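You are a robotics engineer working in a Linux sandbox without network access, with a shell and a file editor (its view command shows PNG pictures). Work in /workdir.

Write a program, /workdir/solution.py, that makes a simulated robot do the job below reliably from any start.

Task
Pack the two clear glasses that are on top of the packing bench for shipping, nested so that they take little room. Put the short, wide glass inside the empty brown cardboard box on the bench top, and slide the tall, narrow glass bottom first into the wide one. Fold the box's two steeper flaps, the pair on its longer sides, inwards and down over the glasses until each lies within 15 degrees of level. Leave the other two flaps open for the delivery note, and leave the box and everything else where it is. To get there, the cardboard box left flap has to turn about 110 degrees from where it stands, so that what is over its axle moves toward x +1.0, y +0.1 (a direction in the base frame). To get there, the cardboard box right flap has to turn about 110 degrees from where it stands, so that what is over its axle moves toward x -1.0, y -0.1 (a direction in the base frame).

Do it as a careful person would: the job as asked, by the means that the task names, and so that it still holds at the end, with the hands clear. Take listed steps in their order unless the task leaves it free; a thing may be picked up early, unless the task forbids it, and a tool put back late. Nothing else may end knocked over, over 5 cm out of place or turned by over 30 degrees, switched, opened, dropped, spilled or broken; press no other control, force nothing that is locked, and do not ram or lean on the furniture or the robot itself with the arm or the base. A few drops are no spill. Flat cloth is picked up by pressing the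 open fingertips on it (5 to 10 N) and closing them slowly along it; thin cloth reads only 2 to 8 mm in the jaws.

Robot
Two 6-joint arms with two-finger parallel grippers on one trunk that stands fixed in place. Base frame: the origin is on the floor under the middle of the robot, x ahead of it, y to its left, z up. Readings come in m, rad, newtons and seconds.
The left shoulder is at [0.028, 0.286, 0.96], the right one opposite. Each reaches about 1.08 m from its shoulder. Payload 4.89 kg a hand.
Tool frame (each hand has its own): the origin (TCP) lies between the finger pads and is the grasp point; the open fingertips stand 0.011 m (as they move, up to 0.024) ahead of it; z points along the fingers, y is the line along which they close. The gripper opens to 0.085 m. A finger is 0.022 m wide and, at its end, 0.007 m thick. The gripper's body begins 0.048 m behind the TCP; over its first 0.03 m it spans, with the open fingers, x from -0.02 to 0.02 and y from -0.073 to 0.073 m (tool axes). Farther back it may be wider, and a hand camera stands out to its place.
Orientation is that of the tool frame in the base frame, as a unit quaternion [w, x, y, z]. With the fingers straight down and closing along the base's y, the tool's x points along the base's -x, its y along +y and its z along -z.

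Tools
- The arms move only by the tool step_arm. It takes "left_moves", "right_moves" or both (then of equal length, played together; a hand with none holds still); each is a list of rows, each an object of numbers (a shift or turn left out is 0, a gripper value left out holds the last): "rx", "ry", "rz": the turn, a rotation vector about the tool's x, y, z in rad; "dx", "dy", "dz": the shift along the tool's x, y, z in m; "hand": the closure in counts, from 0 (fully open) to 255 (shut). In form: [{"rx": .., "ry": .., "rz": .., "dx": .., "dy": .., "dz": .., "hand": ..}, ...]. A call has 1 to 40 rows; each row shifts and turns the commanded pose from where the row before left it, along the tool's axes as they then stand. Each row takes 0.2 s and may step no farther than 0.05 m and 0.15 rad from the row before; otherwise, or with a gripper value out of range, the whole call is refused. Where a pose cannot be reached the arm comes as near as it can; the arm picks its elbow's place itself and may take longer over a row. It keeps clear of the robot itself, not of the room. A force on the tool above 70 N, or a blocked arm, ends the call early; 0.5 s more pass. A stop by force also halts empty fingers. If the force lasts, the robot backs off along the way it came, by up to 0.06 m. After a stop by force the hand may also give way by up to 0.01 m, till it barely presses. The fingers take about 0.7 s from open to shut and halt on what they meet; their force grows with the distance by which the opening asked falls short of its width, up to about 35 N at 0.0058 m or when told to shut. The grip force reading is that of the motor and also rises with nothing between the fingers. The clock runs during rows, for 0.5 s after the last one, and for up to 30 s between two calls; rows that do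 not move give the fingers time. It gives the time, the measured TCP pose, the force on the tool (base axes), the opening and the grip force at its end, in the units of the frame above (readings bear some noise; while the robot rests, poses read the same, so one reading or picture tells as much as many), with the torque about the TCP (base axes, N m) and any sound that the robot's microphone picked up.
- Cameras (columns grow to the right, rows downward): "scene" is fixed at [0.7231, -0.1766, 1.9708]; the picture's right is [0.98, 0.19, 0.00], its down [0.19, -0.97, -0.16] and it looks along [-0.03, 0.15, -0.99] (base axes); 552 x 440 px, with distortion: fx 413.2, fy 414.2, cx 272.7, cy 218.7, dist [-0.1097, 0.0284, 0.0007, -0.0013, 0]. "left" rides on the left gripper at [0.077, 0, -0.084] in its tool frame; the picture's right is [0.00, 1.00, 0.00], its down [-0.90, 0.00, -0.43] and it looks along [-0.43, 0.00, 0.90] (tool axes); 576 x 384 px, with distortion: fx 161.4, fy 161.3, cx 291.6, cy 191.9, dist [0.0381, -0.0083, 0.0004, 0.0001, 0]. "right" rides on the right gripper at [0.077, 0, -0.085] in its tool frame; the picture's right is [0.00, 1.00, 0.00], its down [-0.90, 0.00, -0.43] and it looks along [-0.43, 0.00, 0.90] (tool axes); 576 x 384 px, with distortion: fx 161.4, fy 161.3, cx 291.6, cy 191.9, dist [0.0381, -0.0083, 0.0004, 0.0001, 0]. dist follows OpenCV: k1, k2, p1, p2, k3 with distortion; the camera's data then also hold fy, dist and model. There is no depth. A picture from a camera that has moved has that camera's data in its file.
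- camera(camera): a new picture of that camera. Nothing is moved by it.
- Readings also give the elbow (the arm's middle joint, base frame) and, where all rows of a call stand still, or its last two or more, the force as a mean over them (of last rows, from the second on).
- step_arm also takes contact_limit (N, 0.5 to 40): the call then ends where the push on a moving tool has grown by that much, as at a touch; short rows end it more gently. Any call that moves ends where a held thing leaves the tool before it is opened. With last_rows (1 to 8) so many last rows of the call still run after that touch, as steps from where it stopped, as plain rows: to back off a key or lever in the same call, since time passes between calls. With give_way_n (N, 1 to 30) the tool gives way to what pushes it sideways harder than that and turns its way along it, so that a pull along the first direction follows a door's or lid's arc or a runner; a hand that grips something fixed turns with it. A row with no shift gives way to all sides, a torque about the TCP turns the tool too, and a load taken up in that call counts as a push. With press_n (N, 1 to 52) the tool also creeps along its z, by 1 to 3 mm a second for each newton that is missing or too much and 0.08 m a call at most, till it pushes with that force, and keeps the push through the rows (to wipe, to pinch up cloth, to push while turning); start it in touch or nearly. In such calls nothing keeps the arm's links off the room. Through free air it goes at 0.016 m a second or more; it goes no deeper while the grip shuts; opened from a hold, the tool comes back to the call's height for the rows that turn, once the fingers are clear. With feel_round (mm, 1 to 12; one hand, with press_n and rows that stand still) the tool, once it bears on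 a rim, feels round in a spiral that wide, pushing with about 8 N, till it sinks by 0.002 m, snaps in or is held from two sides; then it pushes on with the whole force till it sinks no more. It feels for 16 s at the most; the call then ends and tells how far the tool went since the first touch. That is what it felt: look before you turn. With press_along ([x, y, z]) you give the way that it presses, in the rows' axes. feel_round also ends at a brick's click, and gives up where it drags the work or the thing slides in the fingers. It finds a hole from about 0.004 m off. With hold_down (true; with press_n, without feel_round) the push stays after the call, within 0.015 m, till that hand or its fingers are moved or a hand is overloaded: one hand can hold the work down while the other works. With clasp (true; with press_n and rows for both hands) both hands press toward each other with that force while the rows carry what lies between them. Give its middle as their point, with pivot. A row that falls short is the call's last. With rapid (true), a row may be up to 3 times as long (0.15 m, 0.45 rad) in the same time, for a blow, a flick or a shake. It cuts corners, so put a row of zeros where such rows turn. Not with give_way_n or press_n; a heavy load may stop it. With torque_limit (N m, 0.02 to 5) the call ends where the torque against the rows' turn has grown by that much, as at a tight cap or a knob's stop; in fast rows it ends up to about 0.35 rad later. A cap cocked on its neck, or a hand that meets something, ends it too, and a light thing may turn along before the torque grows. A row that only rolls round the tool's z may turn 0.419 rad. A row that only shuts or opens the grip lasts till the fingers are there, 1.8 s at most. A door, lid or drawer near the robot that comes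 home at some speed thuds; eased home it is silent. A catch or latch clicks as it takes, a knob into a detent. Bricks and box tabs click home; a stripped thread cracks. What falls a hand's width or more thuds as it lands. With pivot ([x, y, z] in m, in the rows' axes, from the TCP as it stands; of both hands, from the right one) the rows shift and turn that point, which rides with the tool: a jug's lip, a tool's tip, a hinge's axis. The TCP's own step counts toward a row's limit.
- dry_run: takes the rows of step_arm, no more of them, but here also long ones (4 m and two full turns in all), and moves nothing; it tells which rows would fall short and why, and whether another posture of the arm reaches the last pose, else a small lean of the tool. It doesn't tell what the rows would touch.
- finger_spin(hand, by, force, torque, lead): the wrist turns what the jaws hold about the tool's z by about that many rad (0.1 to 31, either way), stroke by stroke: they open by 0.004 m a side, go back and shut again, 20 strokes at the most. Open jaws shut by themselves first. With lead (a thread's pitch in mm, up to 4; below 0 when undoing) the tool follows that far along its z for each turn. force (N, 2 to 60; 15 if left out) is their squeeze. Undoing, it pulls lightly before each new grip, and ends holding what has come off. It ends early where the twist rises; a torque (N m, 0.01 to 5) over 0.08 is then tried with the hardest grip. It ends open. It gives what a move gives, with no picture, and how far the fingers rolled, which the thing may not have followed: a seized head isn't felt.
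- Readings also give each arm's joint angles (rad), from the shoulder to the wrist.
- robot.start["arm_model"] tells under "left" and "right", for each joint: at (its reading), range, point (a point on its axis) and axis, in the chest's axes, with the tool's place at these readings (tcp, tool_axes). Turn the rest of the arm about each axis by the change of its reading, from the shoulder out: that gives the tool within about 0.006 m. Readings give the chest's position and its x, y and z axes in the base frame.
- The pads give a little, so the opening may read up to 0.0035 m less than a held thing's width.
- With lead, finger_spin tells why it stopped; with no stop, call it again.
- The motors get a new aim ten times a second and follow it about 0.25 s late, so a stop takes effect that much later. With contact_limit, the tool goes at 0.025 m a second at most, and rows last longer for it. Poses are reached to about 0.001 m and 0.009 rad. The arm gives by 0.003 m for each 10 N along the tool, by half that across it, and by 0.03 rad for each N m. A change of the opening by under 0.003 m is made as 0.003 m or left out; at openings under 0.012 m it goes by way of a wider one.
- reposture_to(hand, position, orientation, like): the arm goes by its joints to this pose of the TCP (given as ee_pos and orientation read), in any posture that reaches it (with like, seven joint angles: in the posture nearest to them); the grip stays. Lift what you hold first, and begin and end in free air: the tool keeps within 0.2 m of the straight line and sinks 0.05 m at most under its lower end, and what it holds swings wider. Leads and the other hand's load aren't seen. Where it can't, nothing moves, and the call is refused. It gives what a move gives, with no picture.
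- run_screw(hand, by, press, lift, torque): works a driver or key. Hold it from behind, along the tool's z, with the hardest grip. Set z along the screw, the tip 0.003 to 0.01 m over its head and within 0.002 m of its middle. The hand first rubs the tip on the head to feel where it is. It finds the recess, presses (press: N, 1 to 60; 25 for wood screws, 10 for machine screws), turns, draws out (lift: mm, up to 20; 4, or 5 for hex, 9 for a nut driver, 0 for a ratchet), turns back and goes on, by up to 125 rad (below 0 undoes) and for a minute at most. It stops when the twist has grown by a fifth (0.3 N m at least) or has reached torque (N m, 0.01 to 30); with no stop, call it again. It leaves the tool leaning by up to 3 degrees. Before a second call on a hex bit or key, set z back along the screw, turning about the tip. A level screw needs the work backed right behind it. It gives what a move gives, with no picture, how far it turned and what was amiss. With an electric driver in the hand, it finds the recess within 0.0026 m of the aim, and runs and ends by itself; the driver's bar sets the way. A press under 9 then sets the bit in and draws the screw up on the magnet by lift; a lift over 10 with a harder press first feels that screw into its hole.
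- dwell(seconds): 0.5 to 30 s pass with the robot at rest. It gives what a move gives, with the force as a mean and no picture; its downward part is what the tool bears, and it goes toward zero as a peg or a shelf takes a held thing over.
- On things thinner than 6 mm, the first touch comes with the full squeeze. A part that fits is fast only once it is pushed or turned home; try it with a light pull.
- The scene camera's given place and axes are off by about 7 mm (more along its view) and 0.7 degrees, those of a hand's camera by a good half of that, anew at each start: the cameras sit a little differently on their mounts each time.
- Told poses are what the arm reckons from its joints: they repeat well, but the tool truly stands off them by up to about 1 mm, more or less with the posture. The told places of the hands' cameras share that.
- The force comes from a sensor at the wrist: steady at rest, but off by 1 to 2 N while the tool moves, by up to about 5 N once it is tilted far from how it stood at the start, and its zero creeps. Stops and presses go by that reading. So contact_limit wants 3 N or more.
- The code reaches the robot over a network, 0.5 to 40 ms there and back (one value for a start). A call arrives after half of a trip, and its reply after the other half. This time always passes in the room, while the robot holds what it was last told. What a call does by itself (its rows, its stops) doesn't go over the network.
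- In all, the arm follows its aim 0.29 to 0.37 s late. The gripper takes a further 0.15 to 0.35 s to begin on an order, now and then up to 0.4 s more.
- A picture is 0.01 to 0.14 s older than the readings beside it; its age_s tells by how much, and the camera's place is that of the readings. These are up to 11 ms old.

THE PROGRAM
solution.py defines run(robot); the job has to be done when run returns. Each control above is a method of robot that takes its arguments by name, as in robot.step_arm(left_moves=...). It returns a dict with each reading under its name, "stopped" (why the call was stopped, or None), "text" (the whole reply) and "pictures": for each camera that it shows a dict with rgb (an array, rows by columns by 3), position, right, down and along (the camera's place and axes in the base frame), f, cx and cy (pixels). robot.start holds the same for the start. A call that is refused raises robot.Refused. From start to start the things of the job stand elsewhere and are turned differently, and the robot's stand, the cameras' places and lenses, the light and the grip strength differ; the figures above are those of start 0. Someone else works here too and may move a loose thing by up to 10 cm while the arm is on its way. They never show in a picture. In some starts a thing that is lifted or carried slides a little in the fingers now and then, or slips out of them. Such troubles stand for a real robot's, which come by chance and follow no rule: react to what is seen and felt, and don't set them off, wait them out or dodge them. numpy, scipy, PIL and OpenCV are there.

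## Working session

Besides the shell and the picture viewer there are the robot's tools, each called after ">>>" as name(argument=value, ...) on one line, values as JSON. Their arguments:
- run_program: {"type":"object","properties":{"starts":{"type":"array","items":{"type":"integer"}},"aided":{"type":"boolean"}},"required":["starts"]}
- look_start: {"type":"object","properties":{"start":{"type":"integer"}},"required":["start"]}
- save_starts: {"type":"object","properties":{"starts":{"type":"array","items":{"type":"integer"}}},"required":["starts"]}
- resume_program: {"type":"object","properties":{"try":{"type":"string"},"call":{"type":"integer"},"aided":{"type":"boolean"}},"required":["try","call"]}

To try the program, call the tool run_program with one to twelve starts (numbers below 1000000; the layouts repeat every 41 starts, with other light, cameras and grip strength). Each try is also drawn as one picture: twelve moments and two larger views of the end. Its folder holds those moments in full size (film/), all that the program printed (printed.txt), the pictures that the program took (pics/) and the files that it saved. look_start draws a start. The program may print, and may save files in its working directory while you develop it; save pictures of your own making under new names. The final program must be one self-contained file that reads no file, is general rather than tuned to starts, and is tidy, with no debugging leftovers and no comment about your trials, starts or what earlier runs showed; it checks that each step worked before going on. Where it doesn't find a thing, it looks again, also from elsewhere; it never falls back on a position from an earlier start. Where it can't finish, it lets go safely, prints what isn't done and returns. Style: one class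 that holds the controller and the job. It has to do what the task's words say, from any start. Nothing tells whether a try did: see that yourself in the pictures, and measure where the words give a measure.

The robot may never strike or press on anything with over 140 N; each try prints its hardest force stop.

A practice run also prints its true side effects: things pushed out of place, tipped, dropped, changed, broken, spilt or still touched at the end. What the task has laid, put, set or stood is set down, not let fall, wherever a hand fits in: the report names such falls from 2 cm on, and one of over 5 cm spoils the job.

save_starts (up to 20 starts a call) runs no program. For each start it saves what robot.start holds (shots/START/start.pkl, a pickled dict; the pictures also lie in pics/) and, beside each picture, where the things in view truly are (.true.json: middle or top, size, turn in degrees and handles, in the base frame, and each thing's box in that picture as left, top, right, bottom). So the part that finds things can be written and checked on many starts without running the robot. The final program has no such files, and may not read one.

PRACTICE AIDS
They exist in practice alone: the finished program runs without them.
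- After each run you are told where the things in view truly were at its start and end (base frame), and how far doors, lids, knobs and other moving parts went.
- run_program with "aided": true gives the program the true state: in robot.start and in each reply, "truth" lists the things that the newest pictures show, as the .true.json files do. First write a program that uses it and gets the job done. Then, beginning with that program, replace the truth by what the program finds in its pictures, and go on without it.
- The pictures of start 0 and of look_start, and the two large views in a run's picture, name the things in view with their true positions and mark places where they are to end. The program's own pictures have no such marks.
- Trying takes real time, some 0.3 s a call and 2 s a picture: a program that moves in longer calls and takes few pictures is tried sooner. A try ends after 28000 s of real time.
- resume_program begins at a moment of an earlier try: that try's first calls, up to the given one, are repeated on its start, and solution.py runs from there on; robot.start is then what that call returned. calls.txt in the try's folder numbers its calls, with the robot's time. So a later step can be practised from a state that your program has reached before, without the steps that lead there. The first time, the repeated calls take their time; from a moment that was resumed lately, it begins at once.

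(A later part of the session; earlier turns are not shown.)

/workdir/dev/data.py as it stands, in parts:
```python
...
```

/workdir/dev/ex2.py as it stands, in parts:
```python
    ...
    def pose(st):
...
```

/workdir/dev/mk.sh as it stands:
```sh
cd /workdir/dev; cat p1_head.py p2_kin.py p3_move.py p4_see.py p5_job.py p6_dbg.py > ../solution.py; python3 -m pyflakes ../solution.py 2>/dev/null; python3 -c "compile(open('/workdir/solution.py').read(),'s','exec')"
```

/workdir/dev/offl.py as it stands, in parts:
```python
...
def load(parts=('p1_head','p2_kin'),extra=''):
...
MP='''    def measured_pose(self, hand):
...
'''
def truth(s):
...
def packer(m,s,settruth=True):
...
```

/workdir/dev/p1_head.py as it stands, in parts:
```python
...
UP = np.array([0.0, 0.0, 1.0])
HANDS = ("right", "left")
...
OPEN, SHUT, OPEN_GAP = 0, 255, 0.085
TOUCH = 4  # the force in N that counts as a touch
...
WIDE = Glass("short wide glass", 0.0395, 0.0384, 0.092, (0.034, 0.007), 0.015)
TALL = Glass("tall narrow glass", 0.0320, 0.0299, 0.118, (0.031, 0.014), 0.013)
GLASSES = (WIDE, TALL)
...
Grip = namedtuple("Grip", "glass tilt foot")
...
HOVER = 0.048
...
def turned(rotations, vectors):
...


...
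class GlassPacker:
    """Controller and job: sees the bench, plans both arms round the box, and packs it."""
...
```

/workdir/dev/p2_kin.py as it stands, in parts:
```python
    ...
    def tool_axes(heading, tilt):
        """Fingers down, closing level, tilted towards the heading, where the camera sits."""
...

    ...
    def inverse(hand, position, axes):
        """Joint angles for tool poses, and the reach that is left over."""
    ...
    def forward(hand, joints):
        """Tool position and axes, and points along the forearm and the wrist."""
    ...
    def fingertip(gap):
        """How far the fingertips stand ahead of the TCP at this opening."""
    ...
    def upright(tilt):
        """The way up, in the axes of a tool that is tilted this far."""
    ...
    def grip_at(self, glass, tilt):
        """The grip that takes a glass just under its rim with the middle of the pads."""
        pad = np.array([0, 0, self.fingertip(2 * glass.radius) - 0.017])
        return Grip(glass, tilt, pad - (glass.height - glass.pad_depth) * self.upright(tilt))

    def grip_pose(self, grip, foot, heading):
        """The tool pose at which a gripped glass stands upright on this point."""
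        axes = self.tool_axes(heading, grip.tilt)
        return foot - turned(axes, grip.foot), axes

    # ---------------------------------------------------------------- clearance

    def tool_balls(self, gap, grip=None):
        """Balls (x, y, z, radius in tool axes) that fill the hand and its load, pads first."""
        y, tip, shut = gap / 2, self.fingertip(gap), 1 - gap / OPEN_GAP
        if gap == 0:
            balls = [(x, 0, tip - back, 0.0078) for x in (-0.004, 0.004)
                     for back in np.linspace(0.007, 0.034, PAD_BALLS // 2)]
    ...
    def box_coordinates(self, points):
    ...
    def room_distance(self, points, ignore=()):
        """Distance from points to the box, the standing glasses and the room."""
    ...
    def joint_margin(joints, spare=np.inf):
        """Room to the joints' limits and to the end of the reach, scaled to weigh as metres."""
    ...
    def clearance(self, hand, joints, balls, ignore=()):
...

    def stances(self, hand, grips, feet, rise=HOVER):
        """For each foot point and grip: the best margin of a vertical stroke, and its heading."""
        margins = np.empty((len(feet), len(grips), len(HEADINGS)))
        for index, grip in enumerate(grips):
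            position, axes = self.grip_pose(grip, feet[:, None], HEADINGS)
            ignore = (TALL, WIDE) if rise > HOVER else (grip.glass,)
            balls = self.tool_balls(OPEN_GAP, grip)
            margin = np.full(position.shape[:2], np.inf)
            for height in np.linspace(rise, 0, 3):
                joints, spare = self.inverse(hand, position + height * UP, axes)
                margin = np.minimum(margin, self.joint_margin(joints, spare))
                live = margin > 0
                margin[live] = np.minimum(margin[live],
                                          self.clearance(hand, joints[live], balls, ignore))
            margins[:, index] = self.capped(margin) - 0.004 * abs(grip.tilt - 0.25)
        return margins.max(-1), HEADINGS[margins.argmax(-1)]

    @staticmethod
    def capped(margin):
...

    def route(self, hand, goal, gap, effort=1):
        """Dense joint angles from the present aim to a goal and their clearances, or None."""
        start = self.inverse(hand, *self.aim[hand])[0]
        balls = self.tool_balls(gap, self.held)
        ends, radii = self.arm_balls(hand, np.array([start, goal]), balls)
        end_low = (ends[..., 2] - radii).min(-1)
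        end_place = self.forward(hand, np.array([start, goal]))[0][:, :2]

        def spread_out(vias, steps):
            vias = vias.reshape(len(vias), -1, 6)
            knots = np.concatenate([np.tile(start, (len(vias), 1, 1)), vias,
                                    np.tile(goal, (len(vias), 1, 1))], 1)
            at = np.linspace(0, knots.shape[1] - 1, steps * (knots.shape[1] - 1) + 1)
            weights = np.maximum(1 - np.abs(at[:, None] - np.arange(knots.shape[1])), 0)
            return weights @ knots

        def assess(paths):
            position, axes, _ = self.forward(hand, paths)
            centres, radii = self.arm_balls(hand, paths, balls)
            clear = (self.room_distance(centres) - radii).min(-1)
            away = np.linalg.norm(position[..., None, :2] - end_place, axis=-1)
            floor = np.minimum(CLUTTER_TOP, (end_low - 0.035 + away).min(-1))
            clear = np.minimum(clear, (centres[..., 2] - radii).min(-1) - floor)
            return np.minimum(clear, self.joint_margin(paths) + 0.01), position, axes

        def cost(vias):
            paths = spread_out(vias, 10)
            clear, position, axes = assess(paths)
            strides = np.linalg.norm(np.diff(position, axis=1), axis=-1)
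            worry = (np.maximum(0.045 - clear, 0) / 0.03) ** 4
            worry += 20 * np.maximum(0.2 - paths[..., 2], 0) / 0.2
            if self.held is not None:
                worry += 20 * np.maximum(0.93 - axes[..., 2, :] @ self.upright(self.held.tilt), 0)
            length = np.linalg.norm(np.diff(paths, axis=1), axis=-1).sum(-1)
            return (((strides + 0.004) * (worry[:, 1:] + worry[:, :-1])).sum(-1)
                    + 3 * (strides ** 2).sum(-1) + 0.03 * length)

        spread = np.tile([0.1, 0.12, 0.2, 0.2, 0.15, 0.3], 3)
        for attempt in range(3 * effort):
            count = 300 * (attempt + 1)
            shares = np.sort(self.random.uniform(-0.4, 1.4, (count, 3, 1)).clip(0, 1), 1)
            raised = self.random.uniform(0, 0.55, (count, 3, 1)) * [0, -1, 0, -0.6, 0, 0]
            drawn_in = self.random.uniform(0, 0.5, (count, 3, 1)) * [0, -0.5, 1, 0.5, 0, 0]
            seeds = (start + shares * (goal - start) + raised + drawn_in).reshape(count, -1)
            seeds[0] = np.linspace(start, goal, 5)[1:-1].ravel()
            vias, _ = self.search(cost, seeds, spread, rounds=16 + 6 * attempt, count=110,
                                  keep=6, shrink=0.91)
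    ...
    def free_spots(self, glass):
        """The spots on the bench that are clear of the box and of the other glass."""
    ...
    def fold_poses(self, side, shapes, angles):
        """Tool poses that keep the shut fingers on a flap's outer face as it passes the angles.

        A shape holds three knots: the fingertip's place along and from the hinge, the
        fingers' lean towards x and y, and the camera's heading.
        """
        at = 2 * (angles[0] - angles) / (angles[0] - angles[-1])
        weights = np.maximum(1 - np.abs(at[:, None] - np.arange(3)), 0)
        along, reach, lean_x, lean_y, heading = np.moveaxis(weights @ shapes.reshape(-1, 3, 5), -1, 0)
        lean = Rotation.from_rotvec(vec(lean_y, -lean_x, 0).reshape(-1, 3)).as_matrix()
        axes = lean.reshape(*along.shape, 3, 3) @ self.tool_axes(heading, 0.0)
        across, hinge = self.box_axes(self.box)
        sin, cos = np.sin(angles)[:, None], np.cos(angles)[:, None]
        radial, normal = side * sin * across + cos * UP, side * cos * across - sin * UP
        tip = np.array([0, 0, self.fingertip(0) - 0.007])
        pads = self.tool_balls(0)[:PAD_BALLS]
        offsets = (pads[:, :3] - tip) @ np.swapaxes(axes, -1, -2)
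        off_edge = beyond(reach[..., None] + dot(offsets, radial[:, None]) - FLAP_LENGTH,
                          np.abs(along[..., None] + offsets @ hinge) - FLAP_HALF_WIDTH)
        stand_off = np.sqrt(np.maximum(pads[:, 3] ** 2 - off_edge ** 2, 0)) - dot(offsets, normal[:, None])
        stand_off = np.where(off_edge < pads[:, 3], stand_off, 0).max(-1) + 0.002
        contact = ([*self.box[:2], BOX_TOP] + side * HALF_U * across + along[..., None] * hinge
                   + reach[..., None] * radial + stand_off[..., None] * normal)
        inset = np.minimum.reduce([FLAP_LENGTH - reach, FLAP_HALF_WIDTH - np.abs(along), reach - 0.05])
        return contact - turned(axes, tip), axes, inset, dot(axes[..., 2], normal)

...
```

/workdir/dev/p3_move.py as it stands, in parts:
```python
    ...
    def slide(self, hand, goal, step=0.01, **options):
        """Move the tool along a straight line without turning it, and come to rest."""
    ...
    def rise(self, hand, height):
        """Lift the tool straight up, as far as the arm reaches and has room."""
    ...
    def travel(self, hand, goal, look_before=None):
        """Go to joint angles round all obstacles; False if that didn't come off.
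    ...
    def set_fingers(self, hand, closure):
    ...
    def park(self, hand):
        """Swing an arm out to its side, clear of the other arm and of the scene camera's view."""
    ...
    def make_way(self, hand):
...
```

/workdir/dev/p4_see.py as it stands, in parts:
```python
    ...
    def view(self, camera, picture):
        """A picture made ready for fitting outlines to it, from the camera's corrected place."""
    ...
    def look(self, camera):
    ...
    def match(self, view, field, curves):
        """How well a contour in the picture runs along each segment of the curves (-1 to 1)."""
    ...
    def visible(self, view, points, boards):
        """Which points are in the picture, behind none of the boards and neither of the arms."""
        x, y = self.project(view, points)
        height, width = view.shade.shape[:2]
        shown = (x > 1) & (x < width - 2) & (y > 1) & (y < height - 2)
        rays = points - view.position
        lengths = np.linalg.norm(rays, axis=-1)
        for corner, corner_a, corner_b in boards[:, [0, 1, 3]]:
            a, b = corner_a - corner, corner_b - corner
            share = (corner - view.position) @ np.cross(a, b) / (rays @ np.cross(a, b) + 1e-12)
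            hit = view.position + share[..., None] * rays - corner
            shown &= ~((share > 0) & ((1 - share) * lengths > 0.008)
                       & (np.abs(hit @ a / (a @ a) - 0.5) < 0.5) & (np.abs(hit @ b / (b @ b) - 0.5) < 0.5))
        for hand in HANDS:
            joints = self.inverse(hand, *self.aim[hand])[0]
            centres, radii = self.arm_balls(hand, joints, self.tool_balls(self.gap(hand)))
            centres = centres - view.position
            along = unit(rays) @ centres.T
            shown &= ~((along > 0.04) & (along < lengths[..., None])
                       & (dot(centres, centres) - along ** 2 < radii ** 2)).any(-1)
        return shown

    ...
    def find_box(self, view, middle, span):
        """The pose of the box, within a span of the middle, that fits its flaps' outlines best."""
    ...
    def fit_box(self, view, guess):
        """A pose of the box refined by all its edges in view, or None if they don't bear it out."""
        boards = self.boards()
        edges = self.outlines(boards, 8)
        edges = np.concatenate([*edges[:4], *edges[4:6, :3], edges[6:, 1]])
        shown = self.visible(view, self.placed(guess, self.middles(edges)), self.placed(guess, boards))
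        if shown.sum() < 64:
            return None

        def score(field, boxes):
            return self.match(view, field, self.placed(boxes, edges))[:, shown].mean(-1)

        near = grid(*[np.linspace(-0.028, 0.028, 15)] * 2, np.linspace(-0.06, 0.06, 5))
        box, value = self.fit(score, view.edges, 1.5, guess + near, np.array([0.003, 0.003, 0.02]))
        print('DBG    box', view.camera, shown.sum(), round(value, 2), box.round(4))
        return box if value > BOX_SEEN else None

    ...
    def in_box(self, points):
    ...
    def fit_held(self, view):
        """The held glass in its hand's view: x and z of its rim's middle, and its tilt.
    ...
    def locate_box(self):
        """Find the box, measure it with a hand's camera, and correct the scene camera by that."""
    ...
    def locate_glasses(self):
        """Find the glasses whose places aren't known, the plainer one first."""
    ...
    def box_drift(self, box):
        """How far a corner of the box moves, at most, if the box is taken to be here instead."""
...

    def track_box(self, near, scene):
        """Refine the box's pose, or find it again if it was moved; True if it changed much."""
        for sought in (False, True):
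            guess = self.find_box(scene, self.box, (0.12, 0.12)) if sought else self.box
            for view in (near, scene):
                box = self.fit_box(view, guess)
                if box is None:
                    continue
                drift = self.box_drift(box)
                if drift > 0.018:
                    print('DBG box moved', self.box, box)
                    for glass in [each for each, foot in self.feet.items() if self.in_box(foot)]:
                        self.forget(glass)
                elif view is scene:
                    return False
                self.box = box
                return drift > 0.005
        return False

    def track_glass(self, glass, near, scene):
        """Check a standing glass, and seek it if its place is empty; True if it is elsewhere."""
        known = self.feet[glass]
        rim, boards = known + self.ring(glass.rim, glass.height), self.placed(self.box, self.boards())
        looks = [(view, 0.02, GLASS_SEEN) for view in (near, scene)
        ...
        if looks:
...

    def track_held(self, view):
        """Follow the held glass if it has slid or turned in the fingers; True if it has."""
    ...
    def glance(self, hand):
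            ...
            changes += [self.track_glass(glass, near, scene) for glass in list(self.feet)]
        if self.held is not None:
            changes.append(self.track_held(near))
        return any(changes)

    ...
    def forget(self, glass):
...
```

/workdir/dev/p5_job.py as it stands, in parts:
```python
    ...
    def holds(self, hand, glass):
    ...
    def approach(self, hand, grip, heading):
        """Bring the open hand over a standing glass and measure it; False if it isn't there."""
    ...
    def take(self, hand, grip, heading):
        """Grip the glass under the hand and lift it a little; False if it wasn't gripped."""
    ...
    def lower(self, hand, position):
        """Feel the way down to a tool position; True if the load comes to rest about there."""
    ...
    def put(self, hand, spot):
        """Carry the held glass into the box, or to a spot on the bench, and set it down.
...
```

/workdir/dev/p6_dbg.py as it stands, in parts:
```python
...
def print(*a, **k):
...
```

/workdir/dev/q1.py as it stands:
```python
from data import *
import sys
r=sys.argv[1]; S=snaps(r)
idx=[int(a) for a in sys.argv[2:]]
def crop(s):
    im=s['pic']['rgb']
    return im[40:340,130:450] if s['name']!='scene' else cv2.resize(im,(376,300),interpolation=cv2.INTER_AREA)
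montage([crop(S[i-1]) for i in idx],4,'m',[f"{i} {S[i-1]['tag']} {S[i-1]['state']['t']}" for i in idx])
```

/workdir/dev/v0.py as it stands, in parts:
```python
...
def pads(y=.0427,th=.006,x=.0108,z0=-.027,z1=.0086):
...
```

View /workdir/view/m.png

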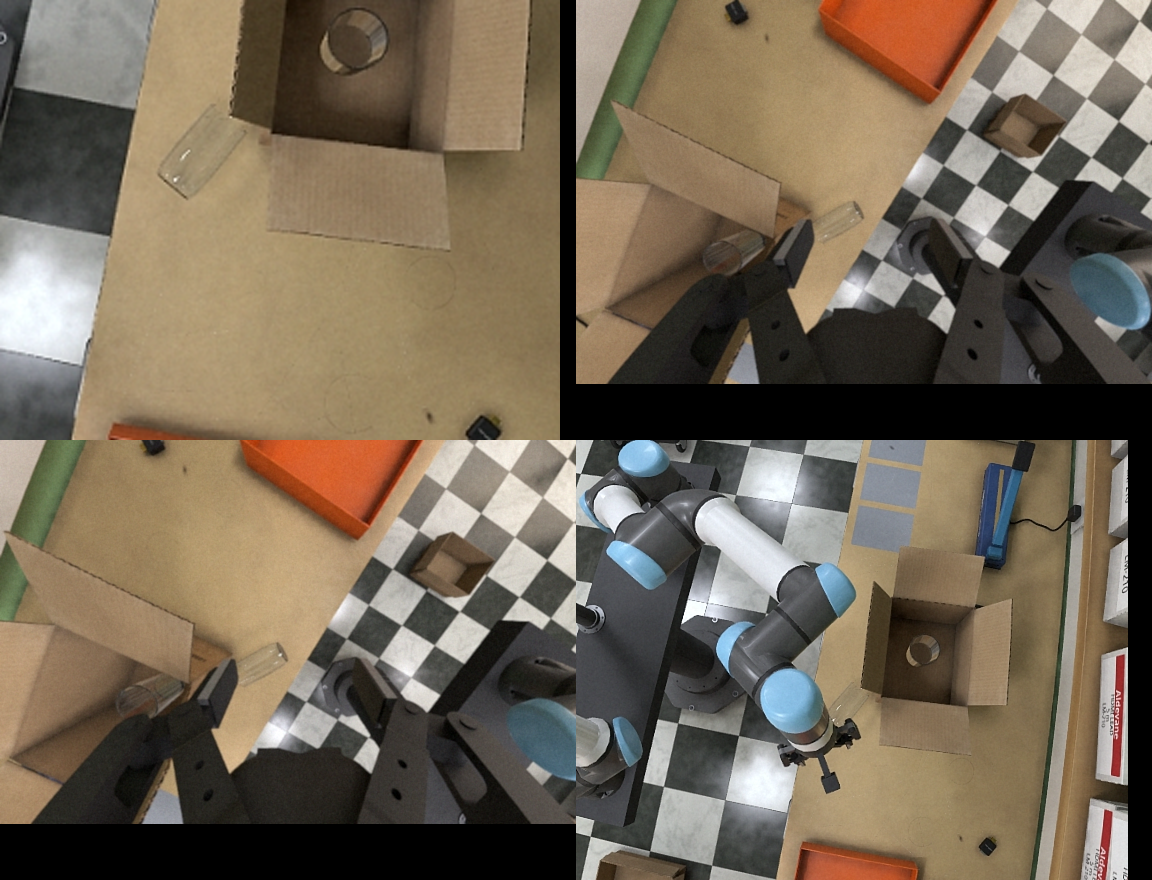

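```bash
cd /workdir/dev; mkdir -p old/v009; cp p[1-6]_*.py old/v009/; python3 - <<'E'
import re
def sub(f,a,b):
    s=open(f).read(); assert s.count(a)==1,(f,a,s.count(a)); open(f,'w').write(s.replace(a,b))
sub('p2_kin.py','''    def stances(self, hand, grips, feet, rise=HOVER):
        """For each foot point and grip: the best margin of a vertical stroke, and its heading."""
        margins = np.empty((len(feet), len(grips), len(HEADINGS)))
        for index, grip in enumerate(grips):
            position, axes = self.grip_pose(grip, feet[:, None], HEADINGS)
            ignore = (TALL, WIDE) if rise > HOVER else (grip.glass,)
            balls = self.tool_balls(OPEN_GAP, grip)
            margin = np.full(position.shape[:2], np.inf)
            for height in np.linspace(rise, 0, 3):
                joints, spare = self.inverse(hand, position + height * UP, axes)
                margin = np.minimum(margin, self.joint_margin(joints, spare))
                live = margin > 0
                margin[live] = np.minimum(margin[live],
                                          self.clearance(hand, joints[live], balls, ignore))
            margins[:, index] = self.capped(margin) - 0.004 * abs(grip.tilt - 0.25)
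        return margins.max(-1), HEADINGS[margins.argmax(-1)]
''','''    def stroke_margin(self, hand, grip, positions, axes, rise=HOVER):
        """The least room that hand, arm and glass have on their way straight down to each pose."""
        ignore = GLASSES if rise > HOVER else (grip.glass,)
        balls = self.tool_balls(OPEN_GAP, grip)
        margin = np.full(positions.shape[:-1], np.inf)
        for height in np.linspace(rise, 0, 3):
            joints, spare = self.inverse(hand, positions + height * UP, axes)
            margin = np.minimum(margin, self.joint_margin(joints, spare))
            live = margin > 0
            margin[live] = np.minimum(margin[live], self.clearance(hand, joints[live], balls, ignore))
        return self.capped(margin)

    def stances(self, hand, grips, feet, rise=HOVER):
        """For each foot point and grip: the best margin of a vertical stroke, and its heading."""
        margins = np.stack([self.stroke_margin(hand, grip, *self.grip_pose(grip, feet[:, None], HEADINGS), rise)
                            - 0.004 * abs(grip.tilt - 0.25) for grip in grips], 1)
        return margins.max(-1), HEADINGS[margins.argmax(-1)]
''')
sub('p2_kin.py','''        return foot - turned(axes, grip.foot), axes
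''','''        return foot - turned(axes, grip.foot), axes

    def lying_grip_pose(self, grip, lying):
        """The tool pose for a grip on a lying glass, given as its x, y and its mouth's heading."""
        x, y, heading = np.moveaxis(lying, -1, 0)
        axes = self.tool_axes(heading + np.pi * (grip.tilt < 0), grip.tilt - np.copysign(np.pi / 2, grip.tilt))
        middle = grip.foot + grip.glass.height / 2 * self.upright(grip.tilt)
        return vec(x, y, BENCH_TOP + grip.glass.radius) - turned(axes, middle), axes
''')
sub('p4_see.py','self.tool_balls(self.gap(hand)))\n            centres = centres','self.tool_balls(self.gap(hand), self.held))\n            centres = centres')
sub('p4_see.py','"""Which points are in the picture, behind none of the boards and neither of the arms."""','"""Which points are in the picture, behind none of the boards, the arms and their load."""')
E
cat > ly0.py <<'E'
from offl import *
m=load(('p1_head','p2_kin'),MP)
rng=np.random.default_rng(1)
res={}
for s in range(20):
    g=packer(m,s)
    for glass in m.GLASSES:
        f=g.feet[glass]
        P=np.c_[f[:2]+rng.normal(0,.09,(400,2)),rng.uniform(-np.pi,np.pi,400)]
        ax=m.vec(np.cos(P[:,2]),np.sin(P[:,2]),0); c=m.vec(P[:,0],P[:,1],.82+glass.radius)
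        u,v,_=g.box_coordinates(c)
        ok=(P[:,0]>.66)&(P[:,0]<1.1)&~((abs(u)<m.HALF_U)&(abs(v)<m.HALF_V))
        for k in (-.03,0,.03): ok&=g.room_distance(c+k*ax,(glass,))>glass.radius
        P=P[ok]
        M={}
        for h in m.HANDS:
            for t in (45,55,65,75,90,110,130,-35,-45,-55,-65,-75,-90,-110,-130):
                gr=g.grip_at(glass,np.radians(t))
                pos,axes=g.lying_grip_pose(gr,P)
                gb=g.tool_balls; g.tool_balls=lambda gap,grip=None: gb(gap)
                M[h,t]=g.stroke_margin(h,gr,pos,axes); g.tool_balls=gb
        for lim in (55,65,75,90,130):
            res.setdefault(lim,[]).append((np.max([v for (h,t),v in M.items() if abs(t)<=lim],0)>0.002).mean())
for k,v in res.items(): print(k,np.mean(v).round(2),np.min(v).round(2))
E
python3 ly0.py
```

```text
55 0.5 0.12
65 0.55 0.15
75 0.61 0.16
90 0.69 0.17
130 0.82 0.27
```

```bash
cd /workdir/dev; cat > ed.py <<'E'
def sub(f,a,b):
    f='/workdir/dev/'+f; s=open(f).read(); assert s.count(a)==1,(f,a,s.count(a)); open(f,'w').write(s.replace(a,b))
E
python3 - <<'E'
from ed import sub
sub('p2_kin.py','''        """The grip that takes a glass just under its rim with the middle of the pads."""
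        pad = np.array([0, 0, self.fingertip(2 * glass.radius) - 0.017])
        return Grip(glass, tilt, pad - (glass.height - glass.pad_depth) * self.upright(tilt))
''','''        """The grip that takes a glass with the middle of the pads.

        They lie just under the rim, unless the hand comes from the glass's side or its foot.
        """
        pad = np.array([0, 0, self.fingertip(2 * glass.radius) - 0.017])
        height = np.interp(abs(tilt), np.radians([55, 125]), [glass.height - glass.pad_depth, glass.pad_depth])
        return Grip(glass, tilt, pad - height * self.upright(tilt))
''')
sub('p2_kin.py','''        end_place = self.forward(hand, np.array([start, goal]))[0][:, :2]
''','''        end_places, end_axes, _ = self.forward(hand, np.array([start, goal]))
''')
sub('p2_kin.py','position[..., None, :2] - end_place, axis','position[..., None, :2] - end_places[:, :2], axis')
sub('p2_kin.py','axes[..., 2, :] @ self.upright(self.held.tilt), 0)','axes[..., 2, :] @ end_axes[1, 2], 0)')
sub('p2_kin.py','def route(self, hand, goal, gap, effort=1):','def route(self, hand, goal, gap):')
sub('p2_kin.py','range(3 * effort)','range(3)')
E
cat > ex3.py <<'E'

LY=np.radians([45,55,90,130,-45,-55,-90,-130])
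def _run(self):
    rng=np.random.default_rng(int(abs(self.state['left_ee_pos'][0])*1e4))
    for hand in HANDS: self.view(hand, self.state["pictures"][hand])
    self.locate_box(); self.locate_glasses()
    opts=[]
    for glass in GLASSES:
        grips=[self.grip_at(glass,t) for t in np.radians([45,55,-45,-55])]
        for hand in HANDS:
            m,h=self.stances(hand,grips,self.feet[glass][None])
            opts+=[(min(m[0,k],.008)+.004*(glass is TALL)*rng.uniform(-.5,1)+1e-4*rng.uniform(),hand,grips[k],h[0,k]) for k in range(4)]
    _,hand,grip,heading=max(opts,key=lambda o:o[0]); glass=grip.glass
    name='tea glass' if glass is WIDE else 'drinking glass'
    print('glass',name,hand,np.degrees(grip.tilt))
    for _ in range(3):
        if self.approach(hand,grip,heading) and self.take(hand,grip,heading): break
    for k in range(4):
        spots=self.free_spots(glass)
        P=np.c_[spots[rng.integers(len(spots),size=600)][:,:2],rng.uniform(-np.pi,np.pi,600)]
        P=P[(P[:,0]>.72)&(abs(P[:,1]+.15)<.3)]
        pos,axes=self.lying_grip_pose(self.held,P)
        ok=np.flatnonzero(self.stroke_margin(hand,self.held,pos,axes)>.012); i=ok[0]
        if not self.travel(hand,self.inverse(hand,pos[i]+HOVER*UP,axes[i])[0]): print('no travel'); return
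        self.look(hand)
        self.lower(hand,pos[i]); self.held=None; self.set_fingers(hand,OPEN); self.rise(hand,HOVER)
        self.look(hand); self.park(hand); self.look('scene')
        T=[t for t in self.robot.camera(camera='scene')['truth'] if t['name']==name]
        print('laid',P[i].round(3),np.degrees(P[i,2]).round(),T[0] if k==0 else (T[0]['centre'],T[0]['yaw']))
        ly=np.r_[T[0]['centre'][:2],P[i,2]]
        self.ly=ly
        opts=[]
        for hand in HANDS:
            for t in LY:
                g=self.grip_at(glass,t); p,a=self.lying_grip_pose(g,ly[None])
                opts.append((min(self.stroke_margin(hand,g,p,a)[0],.01)+.003*rng.uniform()+.004*(k==3 and abs(t)<1),hand,g,p[0],a[0]))
        mg,hand,grip,p,a=max(opts,key=lambda o:o[0])
        print('regrip',hand,np.degrees(grip.tilt).round(),round(mg,3))
        self.make_way(hand)
        self.travel(hand,self.inverse(hand,p+.14*UP,a)[0]); self.look(hand)
        self.travel(hand,self.inverse(hand,p+HOVER*UP,a)[0]); self.look(hand)
        r=self.slide(hand,p,.005,contact_limit=TOUCH); self.set_fingers(hand,SHUT)
        print('got',r,self.state[hand+'_finger_gap'])
        self.held,self.held_pose=grip,None; self.held_pose=self.fit_held(self.look(hand)); self.rise(hand,HOVER); self.look(hand)
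    if abs(grip.tilt)<1:
        self.put(hand,self.aim[hand][0])
        print('stood',self.feet.get(glass))
GlassPacker.run=_run
E
sh mk.sh; cat ex3.py >> ../solution.py
```

```text
(no output)
```

>>> run_program(starts=[2,44], aided=true)

```text
start 2: the program crashed; ended at 216 s after 161 calls; force stops 0; side effects: none; picture: runs/013_start2/film.png
truly, at the start (base frame, m): tea glass middle [0.984, -0.118, 0.866], turned 13.0 degrees; cardboard box middle [0.803, 0.092, 0.906], turned -115.0 degrees; drinking glass middle [0.816, -0.197, 0.879], turned 152.0 degrees; cardboard box left flap middle [0.858, 0.208, 1.048], turned to 25.0 degrees (shut -90.0, open 60.0); cardboard box right flap middle [0.748, -0.024, 1.048], turned to 25.0 degrees (shut -90.0, open 60.0); cardboard box front flap middle [0.645, 0.167, 1.027], turned to 60.0 degrees (shut -90.0, open 60.0)
truly, at the end (base frame, m): tea glass middle [0.984, -0.118, 0.866], turned 13.0 degrees; cardboard box middle [0.803, 0.092, 0.906], turned -115.0 degrees; drinking glass middle [0.846, -0.358, 0.879], turned 157.0 degrees; cardboard box left flap middle [0.858, 0.208, 1.048], turned to 25.0 degrees (shut -90.0, open 60.0); cardboard box right flap middle [0.748, -0.024, 1.048], turned to 25.0 degrees (shut -90.0, open 60.0); hire remotes drawer middle [0.768, -0.553, 0.719], slid to 0.0 (shut 0.0, open 0.312); video adaptor middle [1.146, -0.507, 0.828], turned 147.0 degrees; cardboard box back flap middle [0.961, 0.017, 1.027], turned to 60.0 degrees (shut -90.0, open 60.0); dispatch tray middle [0.81, -0.72, 0.85], turned -90.0 degrees; brackets drawer middle [0.768, 0.0, 0.719], slid to 0.0 (shut 0.0, open 0.312)
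truly, parts that move: cardboard box left flap turns from -90 (shut) to 60 (open) degrees: 25 at the start, 25 to 25 on the way, 25 at the end; cardboard box right flap turns from -90 (shut) to 60 (open) degrees: 25 at the start, 25 to 25 on the way, 25 at the end; cardboard box front flap turns from -90 (shut) to 60 (open) degrees: 60 at the start, 60 to 60 on the way, 60 at the end; cardboard box back flap turns from -90 (shut) to 60 (open) degrees: 60 at the start, 60 to 60 on the way, 60 at the end; brackets drawer slides from 0 (shut) to 312 (open) mm: 0 at the start, 0 to 0 on the way, 0 at the end; hire remotes drawer slides from 0 (shut) to 312 (open) mm: 0 at the start, 0 to 0 on the way, 0 at the end
glass drinking glass right -45.0
laid [ 0.72  -0.28  -2.416] -138.0 {'name': 'drinking glass', 'centre': [0.716, -0.277, 0.852], 'size': [0.065, 0.063, 0.118], 'yaw': -49.0,
regrip right -55.0 0.013
got True 0.0626
laid [ 0.87  -0.43   3.127] 179.0 ([0.872, -0.429, 0.851], -91.0)
regrip right 55.0 0.013
got True 0.0634
laid [ 0.75  -0.13  -3.077] -176.0 ([0.75, -0.13, 0.851], -86.0)
regrip right 55.0 0.012
got True 0.0626
laid [ 0.87  -0.28  -1.433] -82.0 ([0.87, -0.279, 0.851], 8.0)
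regrip right -45.0 0.016
got True 0.0634
DBG slid tall narrow glass [-13.9  21.7   2.6]
DBG slid tall narrow glass [-4.  -1.3  1.5]
DBG slid tall narrow glass [ 5.2 -9.1  1.4]
DBG slid tall narrow glass [-4.3 -1.5  1.7]
DBG box moved [0.80994234 0.10425204 1.13329459] [0.82100708 0.13233036 1.12603221]
DBG box moved [0.8206092  0.13155887 1.12697402] [0.81255008 0.10965802 1.13020532]
DBG slid tall narrow glass [ 5.  -8.5  1.6]
DBG slid tall narrow glass [ 3.1 -6.4  1.6]
DBG slid tall narrow glass [ 6.3 -8.   1.5]
DBG slid tall narrow glass [-2.8 -1.7  1.5]
DBG slid tall narrow glass [-2.2 -2.3  1.6]
DBG slid tall narrow glass [-12.6   3.5   1.7]
Traceback (most recent call last):
  File "solution.py", line 1170, in run
    GlassPacker(robot).run()
    ~~~~~~~~~~~~~~~~~~~~~~^^
  File "solution.py", line 1236, in _run
    self.put(hand,self.aim[hand][0])
    ~~~~~~~~^^^^^^^^^^^^^^^^^^^^^^^^
  File "solution.py", line 1110, in put
    raise RuntimeError(f"the {glass.name} found no place and was set down where it was")
RuntimeError: the tall narrow glass found no place and was set down where it was

start 44: the program ran to its end; ended at 206 s after 112 calls; force stops 0; side effects: none; picture: runs/013_start44/film.png
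truly, at the start (base frame, m): tea glass middle [0.865, -0.167, 0.866], turned -155.0 degrees; cardboard box middle [0.857, 0.125, 0.906], turned 117.0 degrees; drinking glass middle [0.652, -0.321, 0.879], turned 24.0 degrees; cardboard box left flap middle [0.914, 0.011, 1.048], turned to 25.0 degrees (shut -90.0, open 60.0); cardboard box right flap middle [0.8, 0.239, 1.048], turned to 25.0 degrees (shut -90.0, open 60.0); cardboard box back flap middle [0.701, 0.047, 1.027], turned to 60.0 degrees (shut -90.0, open 60.0)
truly, at the end (base frame, m): tea glass middle [0.865, -0.167, 0.866], turned -155.0 degrees; cardboard box middle [0.857, 0.125, 0.906], turned 117.0 degrees; drinking glass middle [0.69, -0.37, 0.879], turned 41.0 degrees; cardboard box left flap middle [0.914, 0.011, 1.048], turned to 25.0 degrees (shut -90.0, open 60.0); cardboard box right flap middle [0.8, 0.239, 1.048], turned to 25.0 degrees (shut -90.0, open 60.0); hire remotes drawer middle [0.768, -0.453, 0.719], slid to 0.0 (shut 0.0, open 0.312); dispatch tray middle [0.81, -0.62, 0.85], turned -90.0 degrees; cardboard box back flap middle [0.701, 0.047, 1.027], turned to 60.0 degrees (shut -90.0, open 60.0)
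truly, parts that move: cardboard box left flap turns from -90 (shut) to 60 (open) degrees: 25 at the start, 25 to 25 on the way, 25 at the end; cardboard box right flap turns from -90 (shut) to 60 (open) degrees: 25 at the start, 25 to 25 on the way, 25 at the end; cardboard box back flap turns from -90 (shut) to 60 (open) degrees: 60 at the start, 60 to 60 on the way, 60 at the end; cardboard box front flap turns from -90 (shut) to 60 (open) degrees: 60 at the start, 60 to 60 on the way, 60 at the end; hire remotes drawer slides from 0 (shut) to 312 (open) mm: 0 at the start, 0 to 0 on the way, 0 at the end; brackets drawer slides from 0 (shut) to 312 (open) mm: 0 at the start, 0 to 0 on the way, 0 at the end
glass drinking glass right -45.0
laid [ 0.78  -0.25  -1.359] -78.0 {'name': 'drinking glass', 'centre': [0.784, -0.25, 0.852], 'size': [0.065, 0.063, 0.118], 'yaw': -168.0, 
regrip right -45.0 0.012
got True 0.0632
laid [ 0.72  -0.4    2.358] 135.0 ([0.719, -0.401, 0.852], 45.0)
regrip right -55.0 0.013
got True 0.0629
laid [ 0.72  -0.37  -2.901] -166.0 ([0.72, -0.37, 0.852], 103.0)
regrip right 55.0 0.013
got True 0.0629
laid [ 0.72  -0.34  -2.442] -140.0 ([0.718, -0.337, 0.852], 130.0)
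regrip right 55.0 0.016
got True 0.0615
stood [ 0.69017416 -0.37061875  0.82      ]
```

```bash
cd /workdir/dev; grep -n "look\|held\|box\|relay spot" ../runs/013_start2/log.txt | cut -c1-100 | sed -n '50,100p'; python3 q1.py 013_start2 29 30 31 32 33 34 35 37 39 41 43 45
```

```text
145:DBG   look 38 right glance<travel
146:DBG   look 39 scene glance<travel
147:DBG    box right 89 0.67 [0.8035 0.0967 1.1313]
149:DBG    held 0.3 [-6.3  4.6 -1.4] 0.07
151:DBG   look 40 right glance<put
152:DBG   look 41 scene glance<put
153:DBG    box scene 169 0.59 [0.8029 0.0897 1.1314]
156:DBG    held 0.5 [-13.7  21.3   1.8] 0.19
158:DBG  relay spot [ 0.87 -0.34  0.82] [0.0354]
160:DBG   look 42 right glance<travel
161:DBG   look 43 scene glance<travel
162:DBG    box scene 169 0.58 [0.8026 0.09   1.1289]
165:DBG    held 0.54 [-0.6  0.4 -0.9] 0.01
167:DBG   look 44 right glance<put
168:DBG   look 45 scene glance<put
169:DBG    box scene 169 0.58 [0.8031 0.0898 1.1308]
172:DBG    held 0.61 [-3.7 -1.7  0.7] 0.63
174:DBG  relay spot [ 0.87 -0.34  0.82] [0.0355]
176:DBG   look 46 right glance<travel
177:DBG   look 47 scene glance<travel
178:DBG    box scene 169 0.58 [0.8027 0.0899 1.1296]
181:DBG    held 0.62 [-12.4  10.8  -0.9] 0.01
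183:DBG   look 48 right glance<put
184:DBG   look 49 scene glance<put
185:DBG    box scene 169 0.58 [0.8026 0.09   1.1289]
188:DBG    held 0.51 [ 5.5 -9.5  0.6] 0.37
190:DBG  relay spot [ 0.87 -0.34  0.82] [0.0356]
192:DBG   look 50 right glance<travel
193:DBG   look 51 scene glance<travel
194:DBG    box scene 169 0.58 [0.8029 0.0897 1.1305]
197:DBG    held 0.54 [ 0.5 -0.7 -0.8] -0.0
199:DBG   look 52 right glance<put
200:DBG   look 53 scene glance<put
201:DBG    box right 66 0.61 [0.8099 0.1043 1.1333]
204:DBG    held 0.59 [-4.1 -1.9  0.9] 0.24
206:DBG  relay spot [ 0.87 -0.34  0.82] [0.0357]
208:DBG   look 54 right glance<travel
209:DBG   look 55 scene glance<travel
210:DBG    box right 68 0.6 [0.821  0.1323 1.126 ]
211:DBG box moved [0.80994234 0.10425204 1.13329459] [0.82100708 0.13233036 1.12603221]
214:DBG    held 0.58 [ 1.  -1.  -0.8] 0.0
215:DBG  relay spot [ 0.87 -0.34  0.82] [0.0357]
217:DBG   look 56 right glance<travel
218:DBG   look 57 scene glance<travel
219:DBG    box right 68 0.59 [0.8206 0.1316 1.127 ]
222:DBG    held 0.58 [ 0.6 -0.6 -0.8] 0.0
224:DBG   look 58 right glance<put
225:DBG   look 59 scene glance<put
226:DBG    box right 66 0.62 [0.8126 0.1097 1.1302]
227:DBG box moved [0.8206092  0.13155887 1.12697402] [0.81255008 0.10965802 1.13020532]
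230:DBG    held 0.52 [ 4.3 -8.1  0.7] 0.12
```

View /workdir/view/m.png

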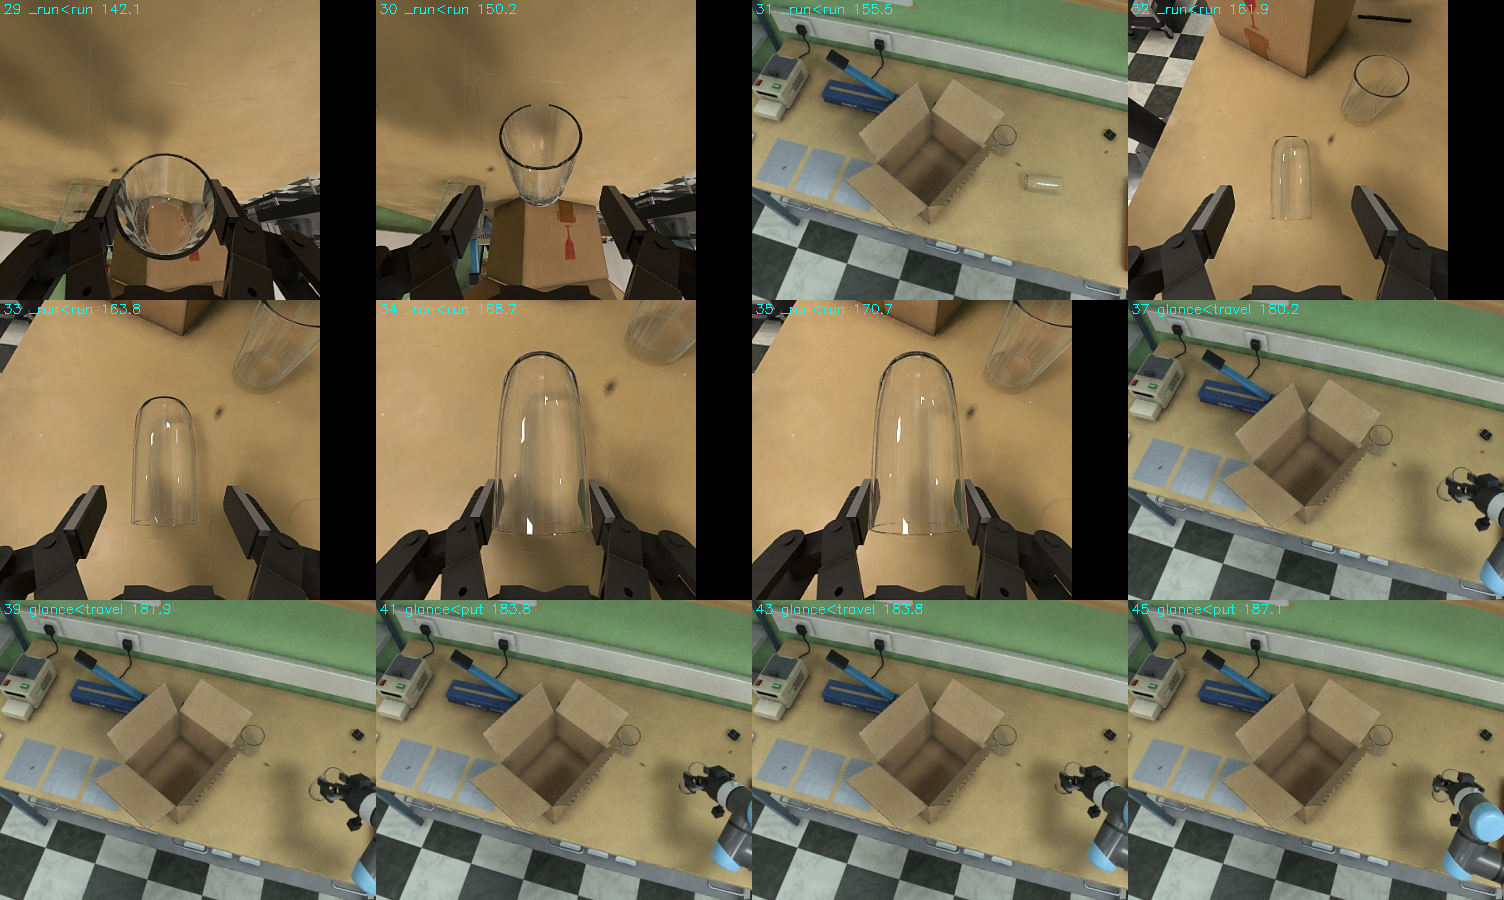

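```bash
cd /workdir/dev; cat > bx.py <<'E'
from offl import *
import glob,re,os
rows=[]
for r in sorted(glob.glob('/workdir/runs/00[89]_*')+glob.glob('/workdir/runs/013_*')):
    s=int(r.split('start')[1])%41; b=truth(s)['cardboard box']; tb=np.array([*b['centre'][:2],np.radians(b['yaw'])])
    last=None
    for l in open(r+'/log.txt'):
        m=re.match(r'DBG   look (\d+) (\w+) (\S+)',l)
        if m and m[2]!='scene': last=(int(m[1]),m[2],m[3])
        m=re.match(r'DBG    box (\w+) (\d+) (\S+) \[(.*)\]',l)
        if m:
            v=np.array(m[4].split(),float); e=np.linalg.norm(v[:2]-tb[:2])+.16*abs((v[2]-tb[2]+np.pi/2)%np.pi-np.pi/2)
            d=0
            if m[1]!='scene':
                sn=pickle.load(open(f'{r}/snap{last[0]:03d}_{last[1]}.pkl','rb')); d=np.linalg.norm(np.array(sn['pic']['position'])-[*tb[:2],1.0])
            rows.append((m[1]=='scene',int(m[2]),float(m[3]),e*1e3,d))
R=np.array(rows)
for sc in (1,0):
    for lo,hi in ((64,80),(80,96),(96,112),(112,130),(130,200)):
        k=(R[:,0]==sc)&(R[:,1]>=lo)&(R[:,1]<hi)
        if k.any(): print('scene' if sc else 'hand',lo,hi,k.sum(),'score min/med',R[k,2].min(),np.median(R[k,2]),'err',np.percentile(R[k,3],[50,90,100]).round(1))
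for lo,hi in ((0,.2),(.2,.25),(.25,.3),(.3,.35),(.35,.4),(.4,1)):
    k=(R[:,0]==0)&(R[:,4]>=lo)&(R[:,4]<hi)
    if k.any(): print('dist',lo,hi,k.sum(),np.percentile(R[k,3],[50,90,100]).round(1))
E
python3 bx.py
```

```text
scene 112 130 5 score min/med 0.54 0.6 err [3.1 4.3 4.6]
scene 130 200 94 score min/med 0.55 0.63 err [ 4.2  6.  22.8]
hand 64 80 5 score min/med 0.59 0.61 err [20.8 45.1 45.5]
hand 80 96 17 score min/med 0.52 0.66 err [2.7 5.  5.8]
hand 96 112 29 score min/med 0.49 0.6 err [2.1 4.6 6.8]
hand 112 130 28 score min/med 0.47 0.6 err [2.  4.3 4.7]
hand 130 200 40 score min/med 0.38 0.59 err [2.4 4.6 5.5]
dist 0 0.2 44 [1.9 2.7 3.7]
dist 0.2 0.25 1 [2.1 2.1 2.1]
dist 0.25 0.3 16 [2.3 3.9 5.2]
dist 0.3 0.35 18 [2.6 5.2 6.8]
dist 0.35 0.4 26 [3.5 4.7 5.5]
dist 0.4 1 14 [ 5.  37.4 45.5]
```

```bash
cd /workdir/dev; python3 - <<'E'
from ed import sub
s=open('p4_see.py').read()
a=s.index('    def track_box('); b=s.index('    def track_glass(')
s=s[:a]+'''    def track_box(self, near, scene):
        """Refine the box's pose, or find it again if it was moved; True if it changed much."""
        for view in (near, scene):
            box = self.fit_box(view, self.box)
            drift = np.inf if box is None else self.box_drift(box)
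            if drift < 0.018:
                if view is near:
                    self.box = box
                return view is near and drift > 0.005
        for view in (scene, near):
            box = self.fit_box(view, self.find_box(view, self.box, (0.12, 0.12)))
            if box is not None:
                print('DBG box moved', self.box, box)
                for glass in [each for each, foot in self.feet.items() if self.in_box(foot)]:
                    self.forget(glass)
                self.box = box
                return True
        return False

'''+s[b:]
open('p4_see.py','w').write(s)
sub('p4_see.py','shown.sum() < 64','shown.sum() < 80')
sub('p4_see.py','''        if self.held is not None:
            changes.append(self.track_held(near))''','''        if self.held is not None and self.held_pose is not None:
            changes.append(self.track_held(near))''')
sub('ex3.py',"self.held_pose=self.fit_held(self.look(hand)); self.rise(hand,HOVER); self.look(hand)","self.rise(hand,HOVER)")
sub('ex3.py',"+.004*(glass is TALL)*rng.uniform(-.5,1)","+.004*(glass is TALL)*np.sin(self.box[1]*300)")
sub('ex3.py',"        self.look(hand)\n        self.lower","        self.lower")
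sub('ex3.py',"print('laid',P[i].round(3),np.degrees(P[i,2]).round(),T[0] if k==0 else (T[0]['centre'],T[0]['yaw']))","print('DBG laid',self.count,name,P[i].round(3).tolist(),T[0]['centre'],T[0]['yaw'])")
sub('ex3.py',"+.003*rng.uniform()+","+.008*rng.uniform()+")
sub('ex3.py',"print('got',r,self.state[hand+'_finger_gap'])","print('got',r,self.state[hand+'_finger_gap']) if not r or not self.holds(hand,glass) else 0")
E
sh mk.sh; cat ex3.py >> ../solution.py
```

```text
(no output)
```

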